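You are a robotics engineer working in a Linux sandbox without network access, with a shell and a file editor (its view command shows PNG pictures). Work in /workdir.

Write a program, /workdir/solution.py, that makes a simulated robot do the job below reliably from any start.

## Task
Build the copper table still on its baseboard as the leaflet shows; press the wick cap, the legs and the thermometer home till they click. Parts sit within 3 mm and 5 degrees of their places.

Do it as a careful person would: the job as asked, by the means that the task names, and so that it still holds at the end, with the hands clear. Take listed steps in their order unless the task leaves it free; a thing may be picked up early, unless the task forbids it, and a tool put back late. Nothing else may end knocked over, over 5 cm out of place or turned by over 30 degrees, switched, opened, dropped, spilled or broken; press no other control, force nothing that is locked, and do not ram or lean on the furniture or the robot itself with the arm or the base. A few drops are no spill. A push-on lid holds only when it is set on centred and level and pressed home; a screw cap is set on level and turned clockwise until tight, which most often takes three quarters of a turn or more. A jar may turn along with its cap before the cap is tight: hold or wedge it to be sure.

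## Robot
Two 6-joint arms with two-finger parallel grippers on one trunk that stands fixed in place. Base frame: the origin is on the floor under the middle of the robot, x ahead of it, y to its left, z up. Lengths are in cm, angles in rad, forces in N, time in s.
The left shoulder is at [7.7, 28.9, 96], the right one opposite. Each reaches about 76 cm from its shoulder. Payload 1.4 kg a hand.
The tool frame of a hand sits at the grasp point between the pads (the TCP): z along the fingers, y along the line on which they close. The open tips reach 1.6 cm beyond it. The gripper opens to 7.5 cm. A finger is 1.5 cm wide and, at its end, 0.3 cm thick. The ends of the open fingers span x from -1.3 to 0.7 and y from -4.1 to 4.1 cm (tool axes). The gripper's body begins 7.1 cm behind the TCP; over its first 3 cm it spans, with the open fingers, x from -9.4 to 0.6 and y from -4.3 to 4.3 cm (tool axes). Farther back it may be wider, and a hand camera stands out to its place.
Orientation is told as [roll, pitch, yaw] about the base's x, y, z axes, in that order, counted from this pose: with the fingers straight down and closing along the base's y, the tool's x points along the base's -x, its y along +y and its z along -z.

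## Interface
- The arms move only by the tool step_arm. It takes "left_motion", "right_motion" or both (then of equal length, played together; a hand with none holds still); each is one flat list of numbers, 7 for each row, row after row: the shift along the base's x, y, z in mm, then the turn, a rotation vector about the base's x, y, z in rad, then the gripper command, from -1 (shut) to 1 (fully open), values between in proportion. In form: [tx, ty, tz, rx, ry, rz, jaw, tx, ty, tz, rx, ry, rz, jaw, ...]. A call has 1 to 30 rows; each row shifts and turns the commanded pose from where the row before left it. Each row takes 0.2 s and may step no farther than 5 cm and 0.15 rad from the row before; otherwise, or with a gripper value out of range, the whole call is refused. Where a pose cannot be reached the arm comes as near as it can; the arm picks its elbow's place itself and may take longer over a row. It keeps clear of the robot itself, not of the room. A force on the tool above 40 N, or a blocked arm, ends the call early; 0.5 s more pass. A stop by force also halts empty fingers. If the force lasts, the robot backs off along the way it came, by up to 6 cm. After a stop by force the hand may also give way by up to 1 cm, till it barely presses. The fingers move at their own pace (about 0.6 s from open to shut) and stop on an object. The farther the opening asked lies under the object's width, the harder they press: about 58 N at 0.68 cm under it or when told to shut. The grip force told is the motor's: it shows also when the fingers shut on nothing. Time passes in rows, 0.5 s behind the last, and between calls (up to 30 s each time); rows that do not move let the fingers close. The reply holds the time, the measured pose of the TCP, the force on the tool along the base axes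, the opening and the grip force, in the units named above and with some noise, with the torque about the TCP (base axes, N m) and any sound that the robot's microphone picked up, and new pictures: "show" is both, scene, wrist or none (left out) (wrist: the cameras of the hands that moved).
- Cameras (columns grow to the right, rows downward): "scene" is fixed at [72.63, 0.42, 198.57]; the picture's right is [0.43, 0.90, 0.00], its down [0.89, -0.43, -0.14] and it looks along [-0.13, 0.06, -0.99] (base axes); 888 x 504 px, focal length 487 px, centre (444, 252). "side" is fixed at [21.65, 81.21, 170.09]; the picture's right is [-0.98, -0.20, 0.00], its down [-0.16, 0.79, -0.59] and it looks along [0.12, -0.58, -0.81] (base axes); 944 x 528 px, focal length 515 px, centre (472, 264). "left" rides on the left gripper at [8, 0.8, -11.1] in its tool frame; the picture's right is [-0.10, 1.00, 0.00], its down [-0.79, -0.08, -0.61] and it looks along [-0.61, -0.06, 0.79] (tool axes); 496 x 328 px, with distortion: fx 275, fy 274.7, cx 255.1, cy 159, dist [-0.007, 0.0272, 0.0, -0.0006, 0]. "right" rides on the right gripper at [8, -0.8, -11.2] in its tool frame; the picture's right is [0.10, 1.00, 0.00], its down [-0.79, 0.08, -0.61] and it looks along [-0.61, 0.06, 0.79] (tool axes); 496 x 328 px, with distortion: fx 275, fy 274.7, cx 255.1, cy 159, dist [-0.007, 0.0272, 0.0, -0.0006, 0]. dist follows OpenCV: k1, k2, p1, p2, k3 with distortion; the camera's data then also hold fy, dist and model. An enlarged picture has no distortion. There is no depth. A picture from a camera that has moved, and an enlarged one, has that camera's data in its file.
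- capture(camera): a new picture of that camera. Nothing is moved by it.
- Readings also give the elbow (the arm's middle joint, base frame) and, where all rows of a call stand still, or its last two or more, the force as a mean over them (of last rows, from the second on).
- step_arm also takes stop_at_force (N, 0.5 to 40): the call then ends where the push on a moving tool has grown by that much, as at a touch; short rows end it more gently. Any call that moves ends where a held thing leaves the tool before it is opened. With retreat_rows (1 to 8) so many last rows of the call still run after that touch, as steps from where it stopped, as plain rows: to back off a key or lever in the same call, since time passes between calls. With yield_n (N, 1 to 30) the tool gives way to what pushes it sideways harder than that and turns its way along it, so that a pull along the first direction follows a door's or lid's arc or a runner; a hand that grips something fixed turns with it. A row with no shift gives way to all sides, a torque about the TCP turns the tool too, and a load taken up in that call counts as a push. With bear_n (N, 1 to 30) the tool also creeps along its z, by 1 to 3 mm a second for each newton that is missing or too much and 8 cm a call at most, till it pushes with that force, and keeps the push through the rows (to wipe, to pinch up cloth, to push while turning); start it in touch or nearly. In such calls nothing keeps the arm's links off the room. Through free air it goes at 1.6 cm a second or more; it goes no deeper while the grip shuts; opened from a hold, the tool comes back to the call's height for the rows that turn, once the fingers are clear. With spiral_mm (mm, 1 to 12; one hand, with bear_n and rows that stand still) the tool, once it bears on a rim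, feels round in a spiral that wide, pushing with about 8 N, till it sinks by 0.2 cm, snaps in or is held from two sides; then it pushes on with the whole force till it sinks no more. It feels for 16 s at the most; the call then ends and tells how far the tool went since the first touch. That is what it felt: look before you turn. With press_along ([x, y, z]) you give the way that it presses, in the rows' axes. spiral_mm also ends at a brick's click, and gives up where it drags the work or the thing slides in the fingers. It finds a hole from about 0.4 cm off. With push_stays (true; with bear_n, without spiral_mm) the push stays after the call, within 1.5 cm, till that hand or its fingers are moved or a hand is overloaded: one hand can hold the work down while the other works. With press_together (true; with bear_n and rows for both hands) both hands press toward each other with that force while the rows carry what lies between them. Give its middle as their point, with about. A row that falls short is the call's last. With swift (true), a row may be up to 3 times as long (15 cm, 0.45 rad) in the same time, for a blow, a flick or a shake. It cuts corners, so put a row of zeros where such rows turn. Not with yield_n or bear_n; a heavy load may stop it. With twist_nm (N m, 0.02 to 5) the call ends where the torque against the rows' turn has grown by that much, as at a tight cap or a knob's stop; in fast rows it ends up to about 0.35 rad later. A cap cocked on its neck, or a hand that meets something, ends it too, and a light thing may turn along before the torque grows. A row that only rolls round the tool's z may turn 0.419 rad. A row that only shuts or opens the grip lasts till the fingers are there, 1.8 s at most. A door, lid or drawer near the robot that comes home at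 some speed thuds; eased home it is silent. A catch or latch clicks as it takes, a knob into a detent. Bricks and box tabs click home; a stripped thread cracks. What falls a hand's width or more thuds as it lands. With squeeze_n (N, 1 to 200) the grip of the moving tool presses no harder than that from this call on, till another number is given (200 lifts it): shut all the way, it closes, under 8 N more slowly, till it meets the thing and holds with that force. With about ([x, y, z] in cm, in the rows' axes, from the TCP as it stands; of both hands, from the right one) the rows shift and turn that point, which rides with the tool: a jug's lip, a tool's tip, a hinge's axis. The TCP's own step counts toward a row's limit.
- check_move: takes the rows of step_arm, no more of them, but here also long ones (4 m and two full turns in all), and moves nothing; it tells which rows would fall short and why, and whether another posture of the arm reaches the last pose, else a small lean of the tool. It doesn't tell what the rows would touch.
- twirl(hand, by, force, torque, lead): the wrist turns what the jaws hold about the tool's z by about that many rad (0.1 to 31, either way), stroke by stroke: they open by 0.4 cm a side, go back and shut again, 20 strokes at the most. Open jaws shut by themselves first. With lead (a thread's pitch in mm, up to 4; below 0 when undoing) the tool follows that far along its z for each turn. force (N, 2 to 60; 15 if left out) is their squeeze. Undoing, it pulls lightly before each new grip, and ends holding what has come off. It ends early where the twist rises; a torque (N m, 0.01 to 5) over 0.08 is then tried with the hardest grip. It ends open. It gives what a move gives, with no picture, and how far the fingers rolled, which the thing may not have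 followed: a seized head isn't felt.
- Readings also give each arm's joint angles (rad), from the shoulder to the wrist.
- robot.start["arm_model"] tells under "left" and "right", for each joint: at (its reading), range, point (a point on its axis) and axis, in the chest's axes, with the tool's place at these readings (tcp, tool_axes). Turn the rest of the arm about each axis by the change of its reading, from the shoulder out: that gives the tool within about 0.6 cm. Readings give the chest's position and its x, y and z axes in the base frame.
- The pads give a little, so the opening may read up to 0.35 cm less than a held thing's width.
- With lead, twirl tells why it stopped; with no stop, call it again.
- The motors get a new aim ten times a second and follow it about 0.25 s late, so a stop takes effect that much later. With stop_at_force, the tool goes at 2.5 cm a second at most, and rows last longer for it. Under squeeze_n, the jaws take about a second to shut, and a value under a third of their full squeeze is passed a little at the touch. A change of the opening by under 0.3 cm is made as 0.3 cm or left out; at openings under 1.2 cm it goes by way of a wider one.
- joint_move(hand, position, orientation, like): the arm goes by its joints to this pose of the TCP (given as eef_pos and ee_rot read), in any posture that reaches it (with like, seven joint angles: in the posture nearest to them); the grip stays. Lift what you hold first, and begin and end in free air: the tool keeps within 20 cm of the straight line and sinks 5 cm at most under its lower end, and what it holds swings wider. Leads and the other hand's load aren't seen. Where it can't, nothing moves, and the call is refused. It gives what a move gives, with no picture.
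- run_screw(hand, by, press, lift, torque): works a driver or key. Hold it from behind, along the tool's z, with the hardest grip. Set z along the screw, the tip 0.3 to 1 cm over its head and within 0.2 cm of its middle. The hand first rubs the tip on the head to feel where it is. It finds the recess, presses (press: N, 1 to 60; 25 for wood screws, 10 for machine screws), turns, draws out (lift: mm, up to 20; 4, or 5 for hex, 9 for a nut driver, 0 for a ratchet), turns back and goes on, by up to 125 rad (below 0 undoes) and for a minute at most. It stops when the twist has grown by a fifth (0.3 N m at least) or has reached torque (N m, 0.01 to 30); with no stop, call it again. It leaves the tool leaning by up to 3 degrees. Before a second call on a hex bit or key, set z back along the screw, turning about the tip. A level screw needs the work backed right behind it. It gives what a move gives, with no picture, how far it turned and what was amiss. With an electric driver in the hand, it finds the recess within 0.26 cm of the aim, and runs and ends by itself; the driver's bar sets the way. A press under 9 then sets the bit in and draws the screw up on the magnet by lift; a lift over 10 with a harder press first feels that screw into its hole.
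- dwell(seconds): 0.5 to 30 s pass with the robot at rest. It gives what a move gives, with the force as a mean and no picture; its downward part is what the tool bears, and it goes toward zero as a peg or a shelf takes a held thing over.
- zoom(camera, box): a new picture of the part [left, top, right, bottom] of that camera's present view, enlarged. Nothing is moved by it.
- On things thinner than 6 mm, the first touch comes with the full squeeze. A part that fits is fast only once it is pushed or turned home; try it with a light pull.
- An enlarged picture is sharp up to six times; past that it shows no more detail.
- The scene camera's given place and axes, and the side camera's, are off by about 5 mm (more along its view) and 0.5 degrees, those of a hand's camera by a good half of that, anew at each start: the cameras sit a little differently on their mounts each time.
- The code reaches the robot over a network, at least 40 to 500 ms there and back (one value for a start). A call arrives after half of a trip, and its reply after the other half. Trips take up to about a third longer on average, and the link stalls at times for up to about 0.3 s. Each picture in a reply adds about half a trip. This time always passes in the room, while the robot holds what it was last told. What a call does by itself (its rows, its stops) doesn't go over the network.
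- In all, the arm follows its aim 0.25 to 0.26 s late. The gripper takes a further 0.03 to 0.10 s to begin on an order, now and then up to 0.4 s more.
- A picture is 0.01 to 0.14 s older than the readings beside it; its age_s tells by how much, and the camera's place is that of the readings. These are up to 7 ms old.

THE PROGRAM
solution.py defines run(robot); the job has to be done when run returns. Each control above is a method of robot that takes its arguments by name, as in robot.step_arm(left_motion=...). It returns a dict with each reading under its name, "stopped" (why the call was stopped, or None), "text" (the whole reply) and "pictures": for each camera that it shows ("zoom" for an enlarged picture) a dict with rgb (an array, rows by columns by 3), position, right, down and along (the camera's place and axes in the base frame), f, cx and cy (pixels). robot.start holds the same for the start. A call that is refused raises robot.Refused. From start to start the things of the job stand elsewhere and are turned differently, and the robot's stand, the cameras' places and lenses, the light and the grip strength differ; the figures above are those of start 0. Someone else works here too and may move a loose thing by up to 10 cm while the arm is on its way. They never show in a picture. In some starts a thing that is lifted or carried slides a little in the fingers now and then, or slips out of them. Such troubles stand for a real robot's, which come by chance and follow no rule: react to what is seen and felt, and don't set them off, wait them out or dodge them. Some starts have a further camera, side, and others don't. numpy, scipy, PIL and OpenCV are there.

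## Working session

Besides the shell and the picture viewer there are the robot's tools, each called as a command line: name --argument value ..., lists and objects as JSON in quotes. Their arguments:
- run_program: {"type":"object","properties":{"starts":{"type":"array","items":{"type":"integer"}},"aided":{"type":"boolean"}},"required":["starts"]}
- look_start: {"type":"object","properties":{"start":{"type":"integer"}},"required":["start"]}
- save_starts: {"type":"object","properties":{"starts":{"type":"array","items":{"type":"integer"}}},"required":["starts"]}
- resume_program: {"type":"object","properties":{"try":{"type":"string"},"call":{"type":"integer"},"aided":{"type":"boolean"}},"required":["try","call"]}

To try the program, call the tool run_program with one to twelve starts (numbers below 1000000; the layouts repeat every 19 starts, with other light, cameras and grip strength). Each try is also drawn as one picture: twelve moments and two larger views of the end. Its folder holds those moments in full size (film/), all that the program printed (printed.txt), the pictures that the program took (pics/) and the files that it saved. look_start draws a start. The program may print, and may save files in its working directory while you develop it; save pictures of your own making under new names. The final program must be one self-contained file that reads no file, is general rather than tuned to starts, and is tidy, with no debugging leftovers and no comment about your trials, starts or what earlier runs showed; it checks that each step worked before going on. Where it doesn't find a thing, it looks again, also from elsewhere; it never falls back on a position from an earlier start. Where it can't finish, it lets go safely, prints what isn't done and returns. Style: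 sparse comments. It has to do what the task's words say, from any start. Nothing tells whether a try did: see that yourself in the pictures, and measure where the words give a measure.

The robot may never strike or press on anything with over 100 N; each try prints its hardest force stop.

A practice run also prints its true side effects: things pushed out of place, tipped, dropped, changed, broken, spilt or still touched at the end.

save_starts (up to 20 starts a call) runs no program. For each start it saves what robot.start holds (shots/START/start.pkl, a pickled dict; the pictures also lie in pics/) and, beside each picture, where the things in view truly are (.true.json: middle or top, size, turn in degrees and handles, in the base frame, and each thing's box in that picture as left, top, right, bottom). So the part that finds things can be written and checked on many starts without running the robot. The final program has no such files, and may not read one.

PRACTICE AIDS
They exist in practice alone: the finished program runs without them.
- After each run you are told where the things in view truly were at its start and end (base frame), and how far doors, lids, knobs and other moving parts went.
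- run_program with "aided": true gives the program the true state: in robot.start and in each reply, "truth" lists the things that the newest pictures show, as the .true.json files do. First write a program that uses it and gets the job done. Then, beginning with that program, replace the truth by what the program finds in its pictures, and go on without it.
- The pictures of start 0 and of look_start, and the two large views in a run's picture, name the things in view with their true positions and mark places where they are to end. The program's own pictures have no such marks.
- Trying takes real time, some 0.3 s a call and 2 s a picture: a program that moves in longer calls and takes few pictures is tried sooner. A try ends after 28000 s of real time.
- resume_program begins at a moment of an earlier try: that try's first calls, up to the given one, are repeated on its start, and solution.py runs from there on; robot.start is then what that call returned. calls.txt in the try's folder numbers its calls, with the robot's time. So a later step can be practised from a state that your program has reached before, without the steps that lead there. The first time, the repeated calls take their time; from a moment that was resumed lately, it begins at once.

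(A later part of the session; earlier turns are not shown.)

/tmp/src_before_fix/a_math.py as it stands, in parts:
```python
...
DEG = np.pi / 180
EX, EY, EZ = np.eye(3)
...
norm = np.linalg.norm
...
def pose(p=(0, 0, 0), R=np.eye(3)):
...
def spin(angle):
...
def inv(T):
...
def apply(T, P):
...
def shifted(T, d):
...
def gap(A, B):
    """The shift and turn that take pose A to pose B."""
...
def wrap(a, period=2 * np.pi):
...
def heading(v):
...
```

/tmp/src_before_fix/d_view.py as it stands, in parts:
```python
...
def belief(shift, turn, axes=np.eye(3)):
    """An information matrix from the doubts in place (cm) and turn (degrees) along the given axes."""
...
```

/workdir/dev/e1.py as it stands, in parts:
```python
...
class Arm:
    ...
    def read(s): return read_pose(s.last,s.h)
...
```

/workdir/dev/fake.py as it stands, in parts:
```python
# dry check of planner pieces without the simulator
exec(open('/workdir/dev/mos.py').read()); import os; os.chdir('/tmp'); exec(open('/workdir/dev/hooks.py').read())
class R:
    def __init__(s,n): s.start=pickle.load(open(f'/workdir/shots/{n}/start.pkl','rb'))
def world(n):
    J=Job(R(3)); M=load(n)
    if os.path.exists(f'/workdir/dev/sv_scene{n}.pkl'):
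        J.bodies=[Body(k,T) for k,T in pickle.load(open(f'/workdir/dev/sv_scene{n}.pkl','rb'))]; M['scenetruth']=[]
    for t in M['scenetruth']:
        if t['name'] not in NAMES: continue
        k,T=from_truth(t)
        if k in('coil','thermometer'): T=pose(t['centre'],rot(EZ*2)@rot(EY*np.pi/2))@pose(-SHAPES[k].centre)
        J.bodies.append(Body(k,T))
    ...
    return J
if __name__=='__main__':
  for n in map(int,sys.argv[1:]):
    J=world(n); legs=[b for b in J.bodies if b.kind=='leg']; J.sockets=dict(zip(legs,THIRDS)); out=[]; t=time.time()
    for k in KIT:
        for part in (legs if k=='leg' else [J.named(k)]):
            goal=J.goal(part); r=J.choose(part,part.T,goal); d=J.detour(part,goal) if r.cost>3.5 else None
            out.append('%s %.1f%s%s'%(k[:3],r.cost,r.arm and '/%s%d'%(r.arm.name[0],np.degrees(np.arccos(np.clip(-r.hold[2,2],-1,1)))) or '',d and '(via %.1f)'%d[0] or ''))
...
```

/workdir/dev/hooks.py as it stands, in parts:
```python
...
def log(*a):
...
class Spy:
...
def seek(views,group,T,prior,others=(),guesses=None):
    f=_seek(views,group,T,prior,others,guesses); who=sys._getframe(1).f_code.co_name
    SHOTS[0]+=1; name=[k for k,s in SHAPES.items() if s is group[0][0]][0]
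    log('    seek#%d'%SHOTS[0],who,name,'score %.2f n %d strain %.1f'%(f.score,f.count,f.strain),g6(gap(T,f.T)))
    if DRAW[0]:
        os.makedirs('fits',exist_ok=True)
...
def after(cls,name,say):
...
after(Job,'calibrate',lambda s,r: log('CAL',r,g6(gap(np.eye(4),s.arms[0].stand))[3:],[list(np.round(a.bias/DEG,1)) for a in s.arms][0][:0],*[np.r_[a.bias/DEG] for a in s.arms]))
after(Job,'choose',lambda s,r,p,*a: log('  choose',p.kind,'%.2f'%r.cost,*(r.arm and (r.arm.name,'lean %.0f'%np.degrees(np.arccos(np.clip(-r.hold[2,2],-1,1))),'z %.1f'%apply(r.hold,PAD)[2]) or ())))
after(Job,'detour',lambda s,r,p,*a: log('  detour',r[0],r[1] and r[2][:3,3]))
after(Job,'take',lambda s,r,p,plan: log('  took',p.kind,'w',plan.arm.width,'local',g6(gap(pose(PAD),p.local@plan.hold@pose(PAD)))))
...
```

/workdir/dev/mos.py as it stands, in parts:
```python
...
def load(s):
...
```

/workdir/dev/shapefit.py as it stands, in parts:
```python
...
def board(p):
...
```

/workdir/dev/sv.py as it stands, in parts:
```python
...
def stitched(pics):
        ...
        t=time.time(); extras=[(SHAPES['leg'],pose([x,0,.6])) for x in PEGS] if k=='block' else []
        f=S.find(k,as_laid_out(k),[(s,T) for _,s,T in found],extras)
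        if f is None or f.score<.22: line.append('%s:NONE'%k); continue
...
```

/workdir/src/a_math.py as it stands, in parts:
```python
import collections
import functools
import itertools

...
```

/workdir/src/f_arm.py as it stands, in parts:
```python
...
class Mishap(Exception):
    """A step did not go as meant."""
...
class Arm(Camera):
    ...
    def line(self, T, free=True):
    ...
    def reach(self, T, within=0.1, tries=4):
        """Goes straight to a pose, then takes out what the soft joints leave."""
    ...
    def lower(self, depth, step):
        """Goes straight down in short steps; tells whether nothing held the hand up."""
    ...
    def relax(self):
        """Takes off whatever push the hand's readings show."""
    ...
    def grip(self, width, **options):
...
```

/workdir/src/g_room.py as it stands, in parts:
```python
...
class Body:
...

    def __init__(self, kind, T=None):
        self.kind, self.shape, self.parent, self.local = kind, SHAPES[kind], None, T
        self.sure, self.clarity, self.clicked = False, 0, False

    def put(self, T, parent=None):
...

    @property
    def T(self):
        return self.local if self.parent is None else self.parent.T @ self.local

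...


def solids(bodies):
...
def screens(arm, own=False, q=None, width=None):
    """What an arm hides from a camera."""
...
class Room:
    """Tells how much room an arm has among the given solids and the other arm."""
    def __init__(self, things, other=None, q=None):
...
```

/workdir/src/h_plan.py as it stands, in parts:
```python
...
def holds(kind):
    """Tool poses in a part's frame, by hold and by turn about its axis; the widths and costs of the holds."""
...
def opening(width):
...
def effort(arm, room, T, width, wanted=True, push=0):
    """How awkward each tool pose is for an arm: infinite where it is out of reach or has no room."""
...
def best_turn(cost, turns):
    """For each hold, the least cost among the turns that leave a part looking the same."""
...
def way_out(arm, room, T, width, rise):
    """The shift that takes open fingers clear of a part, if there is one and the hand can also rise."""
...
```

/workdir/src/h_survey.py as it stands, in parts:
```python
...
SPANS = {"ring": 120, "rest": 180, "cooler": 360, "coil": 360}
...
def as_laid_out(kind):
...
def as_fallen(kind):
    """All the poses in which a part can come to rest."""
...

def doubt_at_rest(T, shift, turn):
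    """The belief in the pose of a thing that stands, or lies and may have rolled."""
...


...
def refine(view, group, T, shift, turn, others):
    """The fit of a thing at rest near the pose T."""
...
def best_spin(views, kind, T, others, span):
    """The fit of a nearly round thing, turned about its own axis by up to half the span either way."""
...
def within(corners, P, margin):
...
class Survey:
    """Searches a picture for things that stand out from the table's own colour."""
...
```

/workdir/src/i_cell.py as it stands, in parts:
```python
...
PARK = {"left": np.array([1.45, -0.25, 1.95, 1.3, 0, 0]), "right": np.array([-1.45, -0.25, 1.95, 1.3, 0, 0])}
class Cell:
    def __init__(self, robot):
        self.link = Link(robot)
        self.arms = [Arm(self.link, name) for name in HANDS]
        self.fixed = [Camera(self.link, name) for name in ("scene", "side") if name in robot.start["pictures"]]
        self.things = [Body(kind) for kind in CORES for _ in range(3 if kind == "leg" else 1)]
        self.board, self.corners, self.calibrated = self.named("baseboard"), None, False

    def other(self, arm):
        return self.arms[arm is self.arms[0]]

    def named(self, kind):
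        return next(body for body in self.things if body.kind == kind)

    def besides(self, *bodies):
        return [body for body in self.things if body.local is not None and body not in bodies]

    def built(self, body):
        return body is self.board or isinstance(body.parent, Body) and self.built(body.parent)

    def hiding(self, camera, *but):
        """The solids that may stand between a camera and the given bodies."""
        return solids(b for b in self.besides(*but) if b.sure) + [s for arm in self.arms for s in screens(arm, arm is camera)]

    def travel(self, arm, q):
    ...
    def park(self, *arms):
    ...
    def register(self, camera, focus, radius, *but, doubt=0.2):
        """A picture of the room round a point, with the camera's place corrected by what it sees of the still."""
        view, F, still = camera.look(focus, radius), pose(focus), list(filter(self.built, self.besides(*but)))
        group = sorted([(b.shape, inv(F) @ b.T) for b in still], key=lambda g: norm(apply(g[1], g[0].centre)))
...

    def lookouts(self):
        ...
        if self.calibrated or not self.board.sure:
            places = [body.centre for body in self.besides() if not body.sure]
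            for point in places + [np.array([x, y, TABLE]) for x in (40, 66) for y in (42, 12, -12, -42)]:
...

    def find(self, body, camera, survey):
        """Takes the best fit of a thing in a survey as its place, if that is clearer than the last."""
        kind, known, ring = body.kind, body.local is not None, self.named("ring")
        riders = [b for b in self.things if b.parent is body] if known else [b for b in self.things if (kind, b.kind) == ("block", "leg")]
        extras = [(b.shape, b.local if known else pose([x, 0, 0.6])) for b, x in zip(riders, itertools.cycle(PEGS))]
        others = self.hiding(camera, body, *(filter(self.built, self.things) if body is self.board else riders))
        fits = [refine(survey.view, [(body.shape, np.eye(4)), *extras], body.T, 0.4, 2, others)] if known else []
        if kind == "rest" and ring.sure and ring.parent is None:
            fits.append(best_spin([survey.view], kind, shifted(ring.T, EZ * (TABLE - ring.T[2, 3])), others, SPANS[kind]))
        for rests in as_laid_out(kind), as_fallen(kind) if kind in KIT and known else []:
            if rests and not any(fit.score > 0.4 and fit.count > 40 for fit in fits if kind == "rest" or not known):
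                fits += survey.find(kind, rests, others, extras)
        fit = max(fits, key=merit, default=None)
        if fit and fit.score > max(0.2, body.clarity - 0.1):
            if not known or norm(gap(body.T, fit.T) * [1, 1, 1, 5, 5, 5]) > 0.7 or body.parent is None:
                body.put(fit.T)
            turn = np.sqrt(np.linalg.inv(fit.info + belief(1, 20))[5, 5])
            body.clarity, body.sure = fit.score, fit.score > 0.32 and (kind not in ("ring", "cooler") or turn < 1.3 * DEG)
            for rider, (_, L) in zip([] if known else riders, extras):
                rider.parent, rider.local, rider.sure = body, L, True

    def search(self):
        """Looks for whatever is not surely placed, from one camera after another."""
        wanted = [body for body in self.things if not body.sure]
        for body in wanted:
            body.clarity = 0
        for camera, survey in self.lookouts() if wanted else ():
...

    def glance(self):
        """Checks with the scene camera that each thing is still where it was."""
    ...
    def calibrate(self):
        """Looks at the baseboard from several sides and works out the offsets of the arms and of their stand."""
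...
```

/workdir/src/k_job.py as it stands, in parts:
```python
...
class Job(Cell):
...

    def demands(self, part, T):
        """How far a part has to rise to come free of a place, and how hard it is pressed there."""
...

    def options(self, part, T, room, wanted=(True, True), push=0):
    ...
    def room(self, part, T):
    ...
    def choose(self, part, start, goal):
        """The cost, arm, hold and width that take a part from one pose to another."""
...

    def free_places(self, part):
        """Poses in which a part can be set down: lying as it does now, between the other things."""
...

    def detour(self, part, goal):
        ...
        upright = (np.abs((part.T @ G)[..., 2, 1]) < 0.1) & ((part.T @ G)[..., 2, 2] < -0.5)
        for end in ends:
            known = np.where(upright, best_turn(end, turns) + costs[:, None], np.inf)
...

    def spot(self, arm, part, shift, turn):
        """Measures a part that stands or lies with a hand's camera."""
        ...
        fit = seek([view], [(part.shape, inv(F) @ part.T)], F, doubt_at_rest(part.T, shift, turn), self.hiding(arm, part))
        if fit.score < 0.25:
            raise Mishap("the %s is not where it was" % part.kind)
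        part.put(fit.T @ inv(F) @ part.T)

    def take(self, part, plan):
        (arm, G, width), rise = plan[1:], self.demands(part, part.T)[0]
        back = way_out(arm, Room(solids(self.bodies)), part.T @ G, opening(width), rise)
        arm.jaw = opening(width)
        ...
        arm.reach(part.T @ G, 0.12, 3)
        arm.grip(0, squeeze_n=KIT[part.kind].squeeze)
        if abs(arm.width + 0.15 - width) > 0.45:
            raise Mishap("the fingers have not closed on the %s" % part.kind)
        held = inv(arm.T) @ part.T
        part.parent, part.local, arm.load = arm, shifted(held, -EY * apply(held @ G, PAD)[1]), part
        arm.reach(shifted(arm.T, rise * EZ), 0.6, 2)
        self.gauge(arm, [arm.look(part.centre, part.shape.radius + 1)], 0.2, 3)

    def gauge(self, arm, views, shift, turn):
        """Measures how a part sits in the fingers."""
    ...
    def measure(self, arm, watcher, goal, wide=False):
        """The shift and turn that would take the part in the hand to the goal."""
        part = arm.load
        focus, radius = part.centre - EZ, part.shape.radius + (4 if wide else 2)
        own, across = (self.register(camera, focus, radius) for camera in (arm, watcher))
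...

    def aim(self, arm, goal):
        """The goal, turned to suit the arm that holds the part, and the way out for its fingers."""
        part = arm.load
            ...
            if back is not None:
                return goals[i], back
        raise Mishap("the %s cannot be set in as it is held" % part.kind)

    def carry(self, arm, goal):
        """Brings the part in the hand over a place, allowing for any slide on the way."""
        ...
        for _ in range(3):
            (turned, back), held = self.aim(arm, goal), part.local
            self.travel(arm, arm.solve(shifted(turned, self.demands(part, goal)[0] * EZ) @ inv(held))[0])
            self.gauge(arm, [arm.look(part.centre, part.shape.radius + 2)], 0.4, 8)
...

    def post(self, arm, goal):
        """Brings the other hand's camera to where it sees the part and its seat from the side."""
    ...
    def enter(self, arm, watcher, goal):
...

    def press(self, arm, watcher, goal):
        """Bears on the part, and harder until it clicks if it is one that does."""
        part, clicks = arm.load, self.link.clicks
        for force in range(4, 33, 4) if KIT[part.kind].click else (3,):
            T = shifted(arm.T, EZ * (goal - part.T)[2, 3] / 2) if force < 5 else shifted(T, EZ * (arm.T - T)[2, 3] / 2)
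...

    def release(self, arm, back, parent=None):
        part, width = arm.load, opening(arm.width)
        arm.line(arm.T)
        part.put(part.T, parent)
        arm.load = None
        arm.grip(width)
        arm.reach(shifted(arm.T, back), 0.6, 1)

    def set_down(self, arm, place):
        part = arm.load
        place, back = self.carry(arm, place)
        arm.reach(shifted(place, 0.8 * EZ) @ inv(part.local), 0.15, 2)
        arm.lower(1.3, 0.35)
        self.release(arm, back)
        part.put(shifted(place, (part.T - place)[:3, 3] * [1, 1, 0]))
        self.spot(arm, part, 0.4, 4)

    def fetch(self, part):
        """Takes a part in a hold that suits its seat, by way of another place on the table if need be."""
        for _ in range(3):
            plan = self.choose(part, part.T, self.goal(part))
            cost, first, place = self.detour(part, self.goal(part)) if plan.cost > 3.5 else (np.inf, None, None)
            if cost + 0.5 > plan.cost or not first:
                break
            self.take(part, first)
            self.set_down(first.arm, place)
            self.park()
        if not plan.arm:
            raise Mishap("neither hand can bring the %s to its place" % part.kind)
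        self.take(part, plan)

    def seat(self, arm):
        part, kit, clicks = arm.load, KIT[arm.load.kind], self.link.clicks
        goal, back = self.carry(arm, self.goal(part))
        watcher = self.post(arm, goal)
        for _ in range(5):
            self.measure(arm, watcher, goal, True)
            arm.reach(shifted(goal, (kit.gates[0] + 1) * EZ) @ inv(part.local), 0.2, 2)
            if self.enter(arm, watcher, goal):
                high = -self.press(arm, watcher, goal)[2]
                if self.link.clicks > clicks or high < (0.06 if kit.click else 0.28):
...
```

```bash
cd /workdir; python3 - <<'E'
p='src/i_cell.py'; s=open(p).read()
s=s.replace('''    def built(self, body):
        return body is self.board or isinstance(body.parent, Body) and self.built(body.parent)

''','')
s=s.replace("list(filter(self.built, self.besides(*but)))","[b for b in self.besides(*but) if self.board.bears(b)]")
a=s.index('    def find(self'); b=s.index('    def search(self')
s=s[:a]+'''    def find(self, body, camera, survey):
        """Takes the best fit of a thing in a survey as its place, if that is about as clear as the last."""
        kind, known, ring = body.kind, body.local is not None, self.named("ring")
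        riders = {b: inv(body.T) @ b.T for b in self.besides(body) if body.bears(b)}
        if kind == "block" and not known:
            riders = dict(zip((b for b in self.things if b.kind == "leg"), (pose([x, 0, 0.6]) for x in PEGS)))
        extras, others = [(b.shape, L) for b, L in riders.items()], self.hiding(camera, body, *riders)
        fits = [refine(survey.view, [(body.shape, np.eye(4)), *extras], body.T, 0.4, 2, others)] if known else []
        if kind == "rest" and ring.sure and ring.parent is None:
            fits.append(best_spin([survey.view], kind, shifted(ring.T, EZ * (TABLE - ring.T[2, 3])), others, SPANS[kind]))
        if known or kind != "leg":
            fits += survey.find(kind, as_laid_out(kind), others, extras)
        if known and kind in KIT and (kind == "ring" or max(fit.score for fit in fits) < 0.55):
            fits += survey.find(kind, as_fallen(kind), others)
        fit = max(fits, key=merit, default=None)
        if fit and fit.score > max(0.2, body.clarity - 0.1):
            if not body.parent or norm(fit.T[:3] - body.T[:3], axis=0)[2:] @ [5, 1] > 0.8:
                body.put(fit.T)
                body.clicked = False
            turn = np.sqrt(np.linalg.inv(fit.info + belief(1, 20))[5, 5])
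            body.clarity, body.sure = fit.score, fit.score > 0.32 and (kind not in ("ring", "cooler") or turn < 1.3 * DEG)
            for rider in [] if known else riders:
                rider.parent, rider.local, rider.sure = body, riders[rider], True

'''+s[b:]
s=s.replace('''        wanted = [body for body in self.things if not body.sure]
''','''        wanted = [body for body in self.things if not body.sure]
        self.park()
''')
open(p,'w').write(s)

p='src/g_room.py'; s=open(p).read()
s=s.replace('''    @property
    def T(self):
        return self.local if self.parent''','''    def bears(self, body):
        return body is self or isinstance(body.parent, Body) and self.bears(body.parent)

    @property
    def T(self):
        return self.local if self.parent''')
open(p,'w').write(s)

p='src/k_job.py'; s=open(p).read()
s=s.replace("self.bodies","self.besides()")
a=s.index('    def __init__'); b=s.index('    def demands')
s=s[:a]+'''    def __init__(self, robot):
        super().__init__(robot)
        self.parts, self.sockets = [body for kind in KIT for body in self.things if body.kind == kind], {}

    def goal(self, part):
        kit = KIT[part.kind]
        T = pose(apply(self.named(kit.on).T, kit.at), self.board.T[:3, :3]) @ pose([*self.sockets.get(part, (0, 0)), 0])
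        funnel = self.named("coil")
        if part.kind == "head" and self.board.bears(funnel):
            T = T @ spin(np.clip(heading(apply(inv(T) @ funnel.T, 9 * EZ)), -2 * DEG, 2 * DEG))
        return T

    def home(self, part):
        kit = KIT[part.kind]
        if not (part.sure and part.parent is self.named(kit.on)):
            return False
        if kit.click:
            return part.clicked
        off = inv(self.goal(part)) @ part.T
        turn = 0 if kit.turns == 36 else wrap(heading(off[:, 0]), 2 * np.pi / kit.turns)
        return norm(off[:3, 3]) < 0.3 and off[2, 2] > np.cos(4.5 * DEG) and abs(turn) < 4.5 * DEG

'''+s[b:]
a=s.index('    def free_places'); b=s.index('        for end in ends:')
s=s[:a]+'''    def free_places(self, part, flat):
        """Poses in which a part can be set down between the other things, and how cramped each is."""
        yaws = [0] if KIT[part.kind].turns == 36 and flat[2, 2] > 0.95 else np.arange(12) * 30 * DEG
        if part.kind == "ring" and self.named("rest").sure:
            return shifted(self.named("rest").T, 1.8 * EZ) @ spin(yaws), 0 * yaws
        others = np.concatenate([apply(b.T, b.shape.points) for b in self.besides(part)])[:, :2]
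        radius = norm(apply(flat, part.shape.points)[:, :2], axis=1).max()
        spots = np.reshape(np.mgrid[20:75:3.0, -55:56:3.0], (2, -1)).T
        clear = np.where(within(self.corners, spots, -radius - 3), cKDTree(others).query(spots)[0] - radius, 0)
        spots, clear = spots[clear > 1.5], clear[clear > 1.5]
        places = np.array([pose([*p, 0]) @ spin(yaw) @ flat for p in spots for yaw in yaws]).reshape(-1, 4, 4)
        return places, np.repeat(0.25 * np.maximum(5 - clear, 0), len(yaws))

    def detour(self, part, goal):
        """The best way to the goal with a new grip on the table between: its cost, the first plan and that place."""
        (G, _, costs), kit, flat = holds(part.kind), KIT[part.kind], as_set_down(part.kind)[0]
        (places, rough), turns = self.free_places(part, flat), kit.turns
        ends = self.options(part, part.T, self.room(part, part.T)), self.options(part, goal, self.room(part, goal), push=kit.click)
        upright = (np.abs((flat @ G)[..., 2, 1]) < 0.1) & ((flat @ G)[..., 2, 2] < -0.5)
'''+s[b:]
s=s.replace('''        if fit.score < 0.25:
            raise Mishap("the %s is not where it was" % part.kind)
        part.put(fit.T @ inv(F) @ part.T)
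''','''        if fit.score < 0.25:
            part.sure = False
            raise Mishap("the %s is not where it was" % part.kind)
        part.put(fit.T @ inv(F) @ part.T)
''')
s=s.replace('''        arm.grip(0, squeeze_n=KIT[part.kind].squeeze)
        if abs(arm.width + 0.15 - width) > 0.45:
            raise Mishap("the fingers have not closed on the %s" % part.kind)
        held = inv(arm.T) @ part.T
        part.parent, part.local, arm.load = arm, shifted(held, -EY * apply(held @ G, PAD)[1]), part
''','''        arm.grip(0, squeeze_n=KIT[part.kind].squeeze)
        if abs(arm.width + 0.12 - width) > min(0.45, 0.5 * width):
            part.sure = False
            arm.grip(opening(width))
            raise Mishap("the fingers have not closed on the %s" % part.kind)
        held = inv(arm.T) @ part.T
        part.parent, part.local, part.width = arm, shifted(held, -EY * apply(held @ G, PAD)[1]), arm.width
        arm.load, arm.refuge = part, None
''')
s=s.replace('''        back = way_out(arm, Room(solids(self.besides())), part.T @ G, opening(width), rise)
''','''        back = way_out(arm, self.room(part, part.T), part.T @ G, opening(width), rise)
''')
a=s.index('    def release')
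s=s[:a]+'''    def release(self, arm, back, parent=None):
        part, width = arm.load, opening(arm.width)
        arm.line(arm.T)
        part.put(part.T, parent)
        part.clarity, arm.load, arm.refuge = 0, None, shifted(arm.T, back)
        arm.grip(width)
        arm.reach(arm.refuge, 0.6, 1)

    def set_down(self, arm, place):
        part = arm.load
        place, back = self.carry(arm, place)
        arm.reach(shifted(place, 0.8 * EZ) @ inv(part.local), 0.15, 2)
        arm.lower(1.3, 0.35)
        self.release(arm, back)
        part.put(shifted(place, (part.T - place)[:3, 3] * [1, 1, 0]))
        self.spot(arm, part, 0.4, 4)

    def put_aside(self, arm):
        """Sets the part in the hand down wherever its hold allows."""
        part = arm.load
        for flat in as_set_down(part.kind):
            places, cost = self.free_places(part, flat)
            cost = cost + effort(arm, None, places[:, None] @ TURNS[::max(3, 36 // KIT[part.kind].turns)] @ inv(part.local), 0).min(1)
            for place in places[np.argsort(cost)[:np.isfinite(cost).sum()]][:60:3]:
                if self.aim(arm, place):
                    return self.set_down(arm, place)
        raise Mishap("there is no place to set the %s down" % part.kind)

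    def fetch(self, part):
        """Takes a part in a hold that suits its seat, by way of another place on the table if need be."""
        for _ in range(3):
            plan = self.choose(part, part.T, self.goal(part))
            cost, first, place = self.detour(part, self.goal(part)) if plan.cost > 3.5 else (np.inf, None, None)
            if cost + 0.5 > plan.cost or not first:
                break
            self.take(part, first)
            self.set_down(first.arm, place)
            self.park()
        if not plan.arm:
            raise Mishap("neither hand can bring the %s to its place" % part.kind)
        self.take(part, plan)

    def seat(self, arm):
        part, kit, clicks = arm.load, KIT[arm.load.kind], self.link.clicks
        goal, back = self.carry(arm, self.goal(part))
        watcher = self.post(arm, goal)
        for _ in range(4):
            self.measure(arm, watcher, goal, True)
            arm.reach(shifted(goal, (kit.gates[0] + 1) * EZ) @ inv(part.local), 0.2, 2)
            if self.enter(arm, watcher, goal):
                high = -self.press(arm, watcher, goal, clicks)[2]
                if self.link.clicks > clicks and kit.click or high < (0.05 if kit.click else 0.28):
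                    break
            arm.line(shifted(arm.T, (kit.gates[0] + 1.3 - (part.T - goal)[2, 3]) * EZ))
        else:
            raise Mishap("the %s does not go in" % part.kind)
        part.clicked = True
        self.release(arm, back, self.named(kit.on))
        views = [self.register(camera, part.centre, part.shape.radius + 2, part) for camera in (arm, watcher)]
        F = pose(part.centre)
        fit = seek([v for v in views if v.tied], [(part.shape, inv(F) @ part.T)], F, belief(0.2, 2), solids(self.besides(part)) + screens(arm, True))
        if fit.score > 0.25:
            part.put(fit.T @ inv(F) @ part.T, part.parent)
        self.park(self.other(arm), arm)
        return gap(goal, part.T)

    def recover(self):
        """Gets both hands clear after a mishap, and notes a part that has left the fingers."""
        for arm in self.arms:
            part = arm.load
            with contextlib.suppress(Mishap):
                arm.relax()
            if part and arm.width < part.width - min(0.6, 0.6 * part.width):
                part.put(shifted(as_set_down(part.kind)[0], part.centre * [1, 1, 0]))
                part.sure, arm.load = False, None
            if np.abs(PARK[arm.name] - arm.q).max() > 0.15:
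                with contextlib.suppress(Mishap):
                    arm.reach(shifted(arm.T, 2.5 * EZ) if arm.refuge is None else arm.refuge, 0.6, 1)
            arm.refuge = None

    def advance(self, part, failures):
        """One try at the next step."""
        if not part.sure or not self.board.sure:
            raise Mishap("the %s is not to be found" % (part if self.board.sure else self.board).kind)
        if not self.calibrated:
            self.calibrate()
            return
        if part.kind == "leg" and part not in self.sockets:
            free = [p for p in THIRDS if not any(p is q for q in self.sockets.values())]
            self.sockets[part] = max(free, key=lambda p: apply(self.board.T, [*p, 0])[0])
        for arm in self.arms:
            if arm.load and (arm.load is not part or failures % 2 == 0 or not self.aim(arm, self.goal(part))):
                self.put_aside(arm)
                self.park()
        if not isinstance(part.parent, Arm):
            self.fetch(part)
        self.seat(part.parent)

    def build(self):
        """Works through the steps; gives the parts that are not in place."""
        tries = collections.Counter()
        while True:
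            part = next((part for part in self.parts if not self.home(part)), self.board)
            tries[part] += 1
            if tries[part] > 8:
                break
            try:
                self.park()
                self.glance()
                self.search()
                part = next((part for part in self.parts if not self.home(part)), None)
                if part is None:
                    return []
                self.advance(part, tries[part] - 1)
            except Mishap as mishap:
                print("Trying again, as %s." % mishap)
                self.recover()
        for arm in self.arms:
            with contextlib.suppress(Mishap):
                if arm.load:
                    self.put_aside(arm)
                self.park(arm)
        return [part for part in self.parts if not self.home(part)]


def run(robot):
    left = Job(robot).build()
    print("Not in place: %s." % ", ".join(part.kind for part in left) if left else "The still is built.")
'''
s=s.replace('''                return goals[i], back
        raise Mishap("the %s cannot be set in as it is held" % part.kind)
''','''                return goals[i], back
''')
s=s.replace('''            (turned, back), held = self.aim(arm, goal), part.local
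''','''            aimed, held = self.aim(arm, goal), part.local
            if not aimed:
                raise Mishap("the %s cannot be set in as it is held" % part.kind)
            turned, back = aimed
''').replace('"""The goal, turned to suit the arm that holds the part, and the way out for its fingers."""','"""The goal, turned to suit the arm that holds the part, and the way out for its fingers, if there are any."""')
s=s.replace('''    def press(self, arm, watcher, goal):''','''    def press(self, arm, watcher, goal, clicks):''').replace('''        part, clicks = arm.load, self.link.clicks
        for force''','''        part = arm.load
        for force''')
open(p,'w').write(s)

p='src/h_survey.py'; s=open(p).read()
s=s.replace('''def doubt_at_rest(''','''def as_set_down(kind):
    """The poses in which a part may be left on the table, the handiest first."""
    return ([] if kind == "leg" else as_laid_out(kind)[:1]) + as_fallen(kind)[:1 if kind == "leg" else 3]


def doubt_at_rest(''')
open(p,'w').write(s)
p='src/a_math.py'; s=open(p).read()
s=s.replace("import collections\n","import collections\nimport contextlib\n")
open(p,'w').write(s)
p='src/g_room.py'; s=open(p).read()
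s=s.replace("self.sure, self.clarity, self.clicked = False, 0, False","self.sure, self.clarity, self.clicked, self.width = False, 0, False, 0")
open(p,'w').write(s)

p='dev/fake.py'; s=open(p).read()
a=s.index('def world'); b=s.index("if __name__")
s=s[:a]+'''def world(n):
    J=Job(R(3)); pend=list(J.things)
    for k,T in pickle.load(open(f'/workdir/dev/sv_scene{n}.pkl','rb')):
        b=next(b for b in pend if b.kind==k); pend.remove(b); b.put(T); b.sure=True
    J.corners=Survey(stitched(load(n)['scene'])).corners
    return J
'''+s[b:].replace("J.bodies","J.things")
open(p,'w').write(s)
p='dev/hooks.py'; s=open(p).read()
s=s.replace("NAMES=","""after(Job,'find',lambda s,r,b,cam,sv: log('  find',b.kind,cam.name,'sure' if b.sure else 'UNSURE',b.clarity,b.local is not None and np.r_[b.centre,b.T[2,2]]))
after(Job,'glance',lambda s,r: log('  glance',*['%s%s %.2f'%('' if b.sure else '**',b.kind[:4],b.clarity) for b in s.besides()]))
after(Job,'set_down',lambda s,r,*a: log('  set down'))
after(Job,'recover',lambda s,r,*a: log('  recovered',[(a.width,a.load and a.load.kind) for a in s.arms]))
_adv=Job.advance
def advance(s,part,n):
    log('STEP',part.kind,n,'real %.0f'%(time.time()-T0)); pickle.dump((CALLS[0],[(b.kind,b.local is not None and b.T,b.parent and s.things.index(b.parent) if isinstance(b.parent,Body) else None,b.sure,b.clarity,b.clicked) for b in s.things],[(a.bias,a.mount,a.stand,a.lead,a.loose,a.jaw) for a in s.arms],[c.drift for c in s.fixed],s.corners,{s.things.index(b):[p is q for q in THIRDS].index(True) for b,p in s.sockets.items()},[(c.lens.T,c.lens.f,c.lens.c,c.lens.size) for c in s.fixed+s.arms],[a.given_mount for a in s.arms]),open('state%d.pkl'%CALLS[0],'wb'))
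    try: _adv(s,part,n)
    except Mishap as e: log('MISHAP',e); raise
Job.advance=advance
NAMES=""",1)
s=s.replace("who=sys._getframe(1).f_code.co_name\n","who=sys._getframe(1).f_code.co_name\n    if who=='refine': return f\n")
open(p,'w').write(s)
E
cat > dev/x5.py <<'E'
exec(open('/workdir/dev/lib.py').read()); exec(open('/workdir/dev/hooks.py').read())
_run=run
def run(robot):
    try: _run(Spy(robot))
    except Exception: log(traceback.format_exc()); print('CRASH')
    log('END real %.0f'%(time.time()-T0)); pickle.dump(REC,open('rec.pkl','wb'))
E
echo "exec(open('/workdir/dev/x5.py').read())" > solution.py; python3 -c "exec(open('dev/lib.py').read())
for k in KIT: print(k,[np.round([T[2,2],T[2,3]-74],2).tolist() for T in as_fallen(k)])"; cat /tmp/sv_[abcd].log | cut -c1-210 | sed 's/ ([0-9]*s)//g' | grep -E '\*\*|NONE'; cat /tmp/sv_[abcd].log | wc -l
```

```text
burner [[1.0, 0.0], [-1.0, 3.6], [-0.82, 3.43], [-0.0, 2.6]]
cap [[1.0, 0.0], [-0.66, 1.91], [-0.03, 1.38], [0.5, 0.97], [-1.0, 2.6]]
leg [[0.0, 0.5]]
ring [[1.0, 0.0], [-1.0, 0.3]]
boiler [[1.0, 0.0], [-0.43, 6.02], [0.32, 3.66], [-1.0, 8.78]]
sieve [[1.0, 0.0], [0.1, 2.21], [-0.72, 4.29], [-1.0, 5.6]]
glass [[0.0, 1.9], [1.0, 0.0], [-1.0, 4.6]]
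cooler [[0.0, 2.87], [0.01, 2.86], [0.0, 2.89], [0.0, 2.89], [0.01, 2.87]]
coil [[-0.01, 2.61], [-0.37, 4.57], [-1.0, 9.61]]
head [[-0.44, 5.17], [-0.45, 5.13], [1.0, 0.07], [-0.46, 5.15]]
thermometer [[-1.0, 5.5], [0.34, 0.08]]
6
```

```bash
cd /workdir; ps aux | grep sv.py | grep -v grep | cut -c1-150; sleep 500; cat /tmp/sv_[abcd].log | cut -c1-210 | sed 's/ ([0-9]*s)//g' | grep -E '\*\*|NONE'; cat /tmp/sv_[abcd].log | wc -l
```

```text
33 73s leaf 0.70 base 0.78 bloc 0.64 rest 0.49/140 ring 0.78 boil 0.56 head 0.65 **cool 0.67 siev 0.59 burn 0.77 cap 0.79 coil 0.68 ther 0.57 glas 0.41
24 83s leaf 0.85 base 0.67 bloc 0.63 rest 0.53/66 ring 0.70 boil 0.60 head 0.68 **cool 0.63 siev 0.65 burn 0.71 cap 0.79 coil 0.59 ther 0.41 glas 0.45
    if f is None or f.score<.22: line.append('%s:NONE'%k); continue
23
```

```bash
cd /workdir; tail -3 /tmp/sv_d.log; pkill -f dev/sv.py; sed -i 's/f=S.find(k,as_laid_out(k),\[(s,T) for _,s,T in found\],extras)/f=max(S.find(k,as_laid_out(k),[(s,T) for _,s,T in found],extras),key=merit,default=None)/' dev/sv.py; ls -la dev/sv_scene*.pkl | wc -l; python3 dev/fake.py 19 20 21 22 23 24 25 26 27 28 > /tmp/f1.log 2>&1 & python3 dev/fake.py 29 30 31 32 33 34 35 36 37 > /tmp/f2.log 2>&1; wait; cat /tmp/f1.log /tmp/f2.log
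```

```text
    if f is None or f.score<.22: line.append('%s:NONE'%k); continue
                    ^^^^^^^
AttributeError: 'list' object has no attribute 'score'. Did you mean: 'sort'?
19
19 bur 0.6/l32 cap 1.4/l0 leg 1.3/l55 leg 1.6/r55 leg 0.7/r31 rin 0.3/l8 boi 0.1/l8 sie 0.1/l15 gla 0.3/r31 coo 0.6/r31 coi inf(via 6.3) hea 0.8/l40 the inf(via inf) 6s
20 bur 0.3/l15 cap 1.8/l0 leg 2.0/l64 leg 2.3/r64 leg 1.2/r48 rin 0.8/l23 boi 0.2/l23 sie 0.2/l23 gla 0.6/r31 coo 0.7/r39 coi 1.4/r72 hea 1.0/l55 the inf(via 4.4) 3s
21 bur 0.3/l15 cap 1.6/l0 leg 0.7/r31 leg 0.7/r31 leg 0.3/r8 rin 0.5/l8 boi 0.2/l23 sie 0.2/l23 gla 0.3/r0 coo 0.2/r8 coi 0.3/r84 hea 0.7/r39 the 2.1/r59 3s
22 bur 0.3/l15 cap 3.6/l39(via 5.1) leg 1.8/r55 leg 1.3/r48 leg 0.7/r31 rin 0.4/l8 boi 0.2/l23 sie 0.3/l23 gla 0.3/r23 coo 1.0/r40 coi 1.0/r84 hea 0.9/l55 the inf(via 7.9) 7s
23 bur 0.3/l15 cap 2.5/r32 leg 1.1/r40 leg 1.0/r39 leg 0.4/r23 rin 0.3/l8 boi 0.3/l23 sie 0.2/l23 gla 0.2/r15 coo 0.5/r15 coi inf(via 3.1) hea 0.9/r48 the 4.7/r108(via 1.6) 6s
24 bur 0.3/l0 cap 2.2/l0 leg 0.7/r31 leg 0.6/r23 leg 0.3/r8 rin 0.3/l8 boi 0.1/l8 sie 0.1/l8 gla 0.6/r39 coo 0.2/r8 coi 0.2/r84 hea 0.6/l40 the 0.8/r84 3s
25 bur 0.3/l15 cap 1.6/l0 leg 2.7/r72 leg 2.0/r72 leg 1.1/r48 rin 0.4/l8 boi 0.2/l23 sie 0.2/l23 gla 0.4/r39 coo 0.5/l31 coi inf(via 2.3) hea 0.9/l48 the inf(via 2.9) 3s
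26 bur 0.2/l15 cap 1.4/r0 leg 0.4/r15 leg 0.4/r15 leg 0.3/r15 rin 0.4/l8 boi 0.2/l23 sie 0.3/r23 gla 1.1/l48 coo 0.4/r23 coi 0.6/r59 hea 1.4/r15 the inf(via 5.4) 6s
27 bur 0.6/l23 cap 2.1/l23 leg 0.6/r23 leg 1.0/l48 leg 0.6/r23 rin 0.3/l8 boi 0.4/l32 sie 0.3/l31 gla 0.5/r8 coo 0.4/r0 coi inf(via 3.7) hea 0.9/r48 the 4.2/r84(via 2.8) 5s
28 bur 0.2/l15 cap 1.5/l0 leg 0.9/r40 leg 0.8/r32 leg 0.4/r15 rin 0.3/l8 boi 0.1/l15 sie 0.1/l15 gla 0.4/r32 coo 0.2/r15 coi inf(via 1.4) hea 0.8/r48 the 1.3/l96 2s
29 bur 0.3/l0 cap 1.5/l0 leg 0.8/l39 leg 1.1/l48 leg 0.5/r23 rin 0.6/l8 boi 0.1/l15 sie 0.1/l8 gla 0.4/r31 coo 0.2/l8 coi 2.6/r72 hea 0.4/l15 the 2.6/r96 3s
30 bur 0.3/l15 cap 1.6/l0 leg 1.5/r48 leg 1.2/r39 leg 0.6/r23 rin 0.4/l8 boi 0.2/l23 sie 0.2/l23 gla 0.2/r8 coo 0.4/r23 coi 0.5/r72 hea 0.8/l48 the inf(via 5.4) 5s
31 bur 0.7/l39 cap 2.6/l31 leg 0.9/r39 leg 1.3/r48 leg 0.4/r23 rin 0.9/l32 boi 0.6/r48 sie 0.5/l48 gla 0.1/r8 coo 0.4/r8 coi inf(via 6.0) hea 0.9/r48 the 2.8/r84 6s
32 bur 1.4/l39 cap 1.6/l15 leg 0.7/r31 leg 0.7/r31 leg 1.0/r39 rin 0.6/l31 boi 0.2/l23 sie 0.2/l23 gla inf(via 0.2) coo 0.9/l48 coi inf(via 6.0) hea inf(via 2.3) the inf(via 6.3) 8s
33 bur 0.8/r15 cap 1.5/r0 leg 0.6/r23 leg 0.4/r15 leg 0.3/r15 rin 0.3/l8 boi 0.1/l8 sie 0.1/l8 gla 0.2/r8 coo 0.2/r0 coi 2.9/r84 hea 0.6/r31 the 0.8/r84 3s
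34 bur 0.2/l8 cap 1.7/l0 leg 0.7/r31 leg 0.6/r23 leg 0.3/r15 rin 0.3/l8 boi 0.1/l15 sie 0.2/l23 gla 0.2/r8 coo 0.4/r8 coi inf(via 2.7) hea 0.6/r31 the 1.7/r96 7s
35 bur 0.2/l0 cap 1.4/l0 leg 1.2/l48 leg 1.1/r48 leg 0.5/r23 rin 0.3/l8 boi 0.1/l8 sie 0.3/l23 gla 0.4/r8 coo 0.3/l15 coi inf(via 0.7) hea 0.7/l40 the 2.3/r96 4s
36 bur 0.3/l15 cap 1.6/l0 leg 1.7/l64 leg 1.5/r56 leg 1.0/r31 rin 1.0/l23 boi 0.2/l23 sie 0.3/l23 gla 0.5/r31 coo 0.8/r39 coi 4.8/l36(via 4.3) hea 0.7/l40 the inf(via inf) 3s
37 bur 0.6/l32 cap 1.6/l0 leg 1.0/r40 leg 0.9/r40 leg 0.4/r23 rin 0.4/l0 boi 0.1/l15 sie 0.2/l23 gla 0.2/r8 coo 0.6/r23 coi inf(via 1.7) hea 0.8/l48 the inf(via 5.5) 5s
```

```bash
cd /workdir; python3 - <<'E'
p='src/k_job.py'; s=open(p).read()
s=s.replace('''    def demands(self''','''    @contextlib.contextmanager
    def foreseen(self, part):
        """For a while, things stand as they will when a part's turn has come."""
        before = [(p, p.parent, p.local) for p in self.parts[:self.parts.index(part)] if not self.board.bears(p)]
        for p, _, _ in before:
            p.put(self.goal(p), self.named(KIT[p.kind].on))
        yield self.goal(part)
        for p, parent, local in before:
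            p.parent, p.local = parent, local

    def demands(self''')
a=s.index('    def detour'); b=s.index('    def spot')
s=s[:a]+'''    def detour(self, part):
        """The best way to a part's seat with a new grip on the table between: its cost, the first plan and that place."""
        (G, _, costs), kit, flat = holds(part.kind), KIT[part.kind], as_set_down(part.kind)[0]
        places, rough = self.free_places(part, flat)
        with self.foreseen(part) as goal:
            last = self.options(part, goal, self.room(part, goal), push=kit.click)
        upright = (np.abs((flat @ G)[..., 2, 1]) < 0.1) & ((flat @ G)[..., 2, 2] < -0.5)
        for end in self.options(part, part.T, self.room(part, part.T)), last:
            known = np.where(upright, best_turn(end, kit.turns) + costs[:, None], np.inf)
            least = np.full(len(places), np.inf)
            for arm, cost in zip(self.arms, known):
                ok = np.isfinite(cost)
                for hold, c in list(zip(G[ok], cost[ok]))[::ok.sum() // 150 + 1]:
                    least = np.minimum(least, c + effort(arm, None, places @ hold, 0))
            rough = rough + least
        best = (np.inf, None, None)
        for _ in range(12):
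            if not np.isfinite(rough).any() or rough.min() + 0.5 > best[0]:
                break
            T = places[np.argmin(rough)]
            rough = rough + 1.5 * (norm(places[:, :3, 3] - T[:3, 3], axis=1) < 7) * (places[:, :3, 2] @ T[:3, 2] > 0.8)
            first = self.choose(part, part.T, T)
            if first.arm:
                with self.foreseen(part) as goal:
                    best = min(best, (first.cost + self.choose(part, T, goal).cost, first, T), key=lambda way: way[0])
        return best

'''+s[b:]
s=s.replace("self.detour(part, self.goal(part))","self.detour(part)")
s=s.replace('''            self.take(part, first)
            self.set_down(first.arm, place)
            self.park()
''','''            self.shift(part, first, place)
''')
s=s.replace('''    def fetch(self''','''    def shift(self, part, plan, place):
        self.take(part, plan)
        self.set_down(plan.arm, place)
        self.park()

    def prepare(self, part):
        """Moves a part now if the still, once it is built up, would be in the way."""
        with self.foreseen(part) as goal:
            later = self.choose(part, part.T, goal).cost
            later = min(later, self.detour(part)[0]) if later > 3.5 else later
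        if later > 3.5:
            cost, plan, place = self.detour(part)
            if cost + 1 < later:
                self.shift(part, plan, place)

    def fetch(self''')
a=s.index('    def advance'); b=s.index('        for arm in self.arms:\n            if arm.load and')
s=s[:a]+'''    def advance(self, part, failures):
        """One try at the next step."""
        for body in self.board, part:
            if body.local is None or self.calibrated and not body.sure:
                raise Mishap("the %s is not to be found" % body.kind)
        if not self.calibrated:
            self.calibrate()
            far_first = sorted(THIRDS, key=lambda p: -apply(self.board.T, [*p, 0])[0])
            self.sockets = dict(zip((p for p in self.parts if p.kind == "leg"), far_first))
            return
'''+s[b:]
s=s.replace('''        if not isinstance(part.parent, Arm):
            self.fetch(part)
''','''        if not isinstance(part.parent, Arm):
            if failures < 4 and part.kind in ("burner", "leg") and all(p.sure for p in self.parts):
                for later in self.parts[self.parts.index(part) + 1:]:
                    self.prepare(later)
            self.fetch(part)
''')
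open(p,'w').write(s)
p='dev/hooks.py'; s=open(p).read()
s=s.replace("{s.things.index(b):[p is q for q in THIRDS].index(True) for b,p in s.sockets.items()}","{s.things.index(b):p for b,p in s.sockets.items()}")
s=s.replace("log('  choose'","sys._getframe(2).f_code.co_name=='fetch' and log('  choose'").replace("log('  detour',r[0]","log('  detour',p.kind,r[0]")
open(p,'w').write(s)
p='dev/fake.py'; s=open(p).read()
s=s.replace("d=J.detour(part,goal)","d=J.detour(part)").replace("out=[]; t=time.time()","out=[]; t=time.time()\n    J.shift=lambda p,plan,T:(out.append('EARLY '+p.kind),p.put(T))\n    for p in J.parts[1:]: J.prepare(p)")
open(p,'w').write(s)
E
python3 dev/fake.py 19 22 26 > /tmp/f1.log 2>&1 & python3 dev/fake.py 32 36 37 > /tmp/f2.log 2>&1; wait; cat /tmp/f1.log /tmp/f2.log
```

```text
19 EARLY thermometer bur 0.6/l32 cap 1.4/l0 leg 1.3/l55 leg 1.6/r55 leg 0.7/r31 rin 0.3/l8 boi 0.1/l8 sie 0.1/l15 gla 0.3/r31 coo 0.6/r31 coi inf(via 6.1) hea 0.8/l40 the 0.8/r84 17s
22 bur 0.3/l15 cap 3.6/l39(via 5.1) leg 1.8/r55 leg 1.3/r48 leg 0.7/r31 rin 0.4/l8 boi 0.2/l23 sie 0.3/l23 gla 0.3/r23 coo 1.0/r40 coi 1.0/r84 hea 0.9/l55 the inf(via 7.9) 18s
26 bur 0.2/l15 cap 1.4/r0 leg 0.4/r15 leg 0.4/r15 leg 0.3/r15 rin 0.4/l8 boi 0.2/l23 sie 0.3/r23 gla 1.1/l48 coo 0.4/r23 coi 0.6/r59 hea 1.4/r15 the inf(via 5.4) 10s
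32 bur 1.4/l39 cap 1.6/l15 leg 0.7/r31 leg 0.7/r31 leg 1.0/r39 rin 0.6/l31 boi 0.2/l23 sie 0.2/l23 gla inf(via 0.2) coo 0.9/l48 coi inf(via 6.0) hea inf(via 2.3) the inf(via 6.3) 17s
36 EARLY coil bur 0.3/l15 cap 1.6/l0 leg 1.7/l64 leg 1.5/r56 leg 1.0/r31 rin 1.0/l23 boi 0.2/l23 sie 0.3/l23 gla 0.5/r31 coo 0.8/r39 coi 0.2/l84 hea 0.7/l40 the inf(via inf) 7s
37 bur 0.6/l32 cap 1.6/l0 leg 1.0/r40 leg 0.9/r40 leg 0.4/r23 rin 0.4/l0 boi 0.1/l15 sie 0.2/l23 gla 0.2/r8 coo 0.6/r23 coi inf(via 1.7) hea 0.8/l48 the inf(via 5.5) 10s
```

```bash
cd /workdir; sed -i 's/part.kind in ("burner", "leg") and all/part.kind in ("burner", "ring") and all/' src/k_job.py
```

```text
(no output)
```

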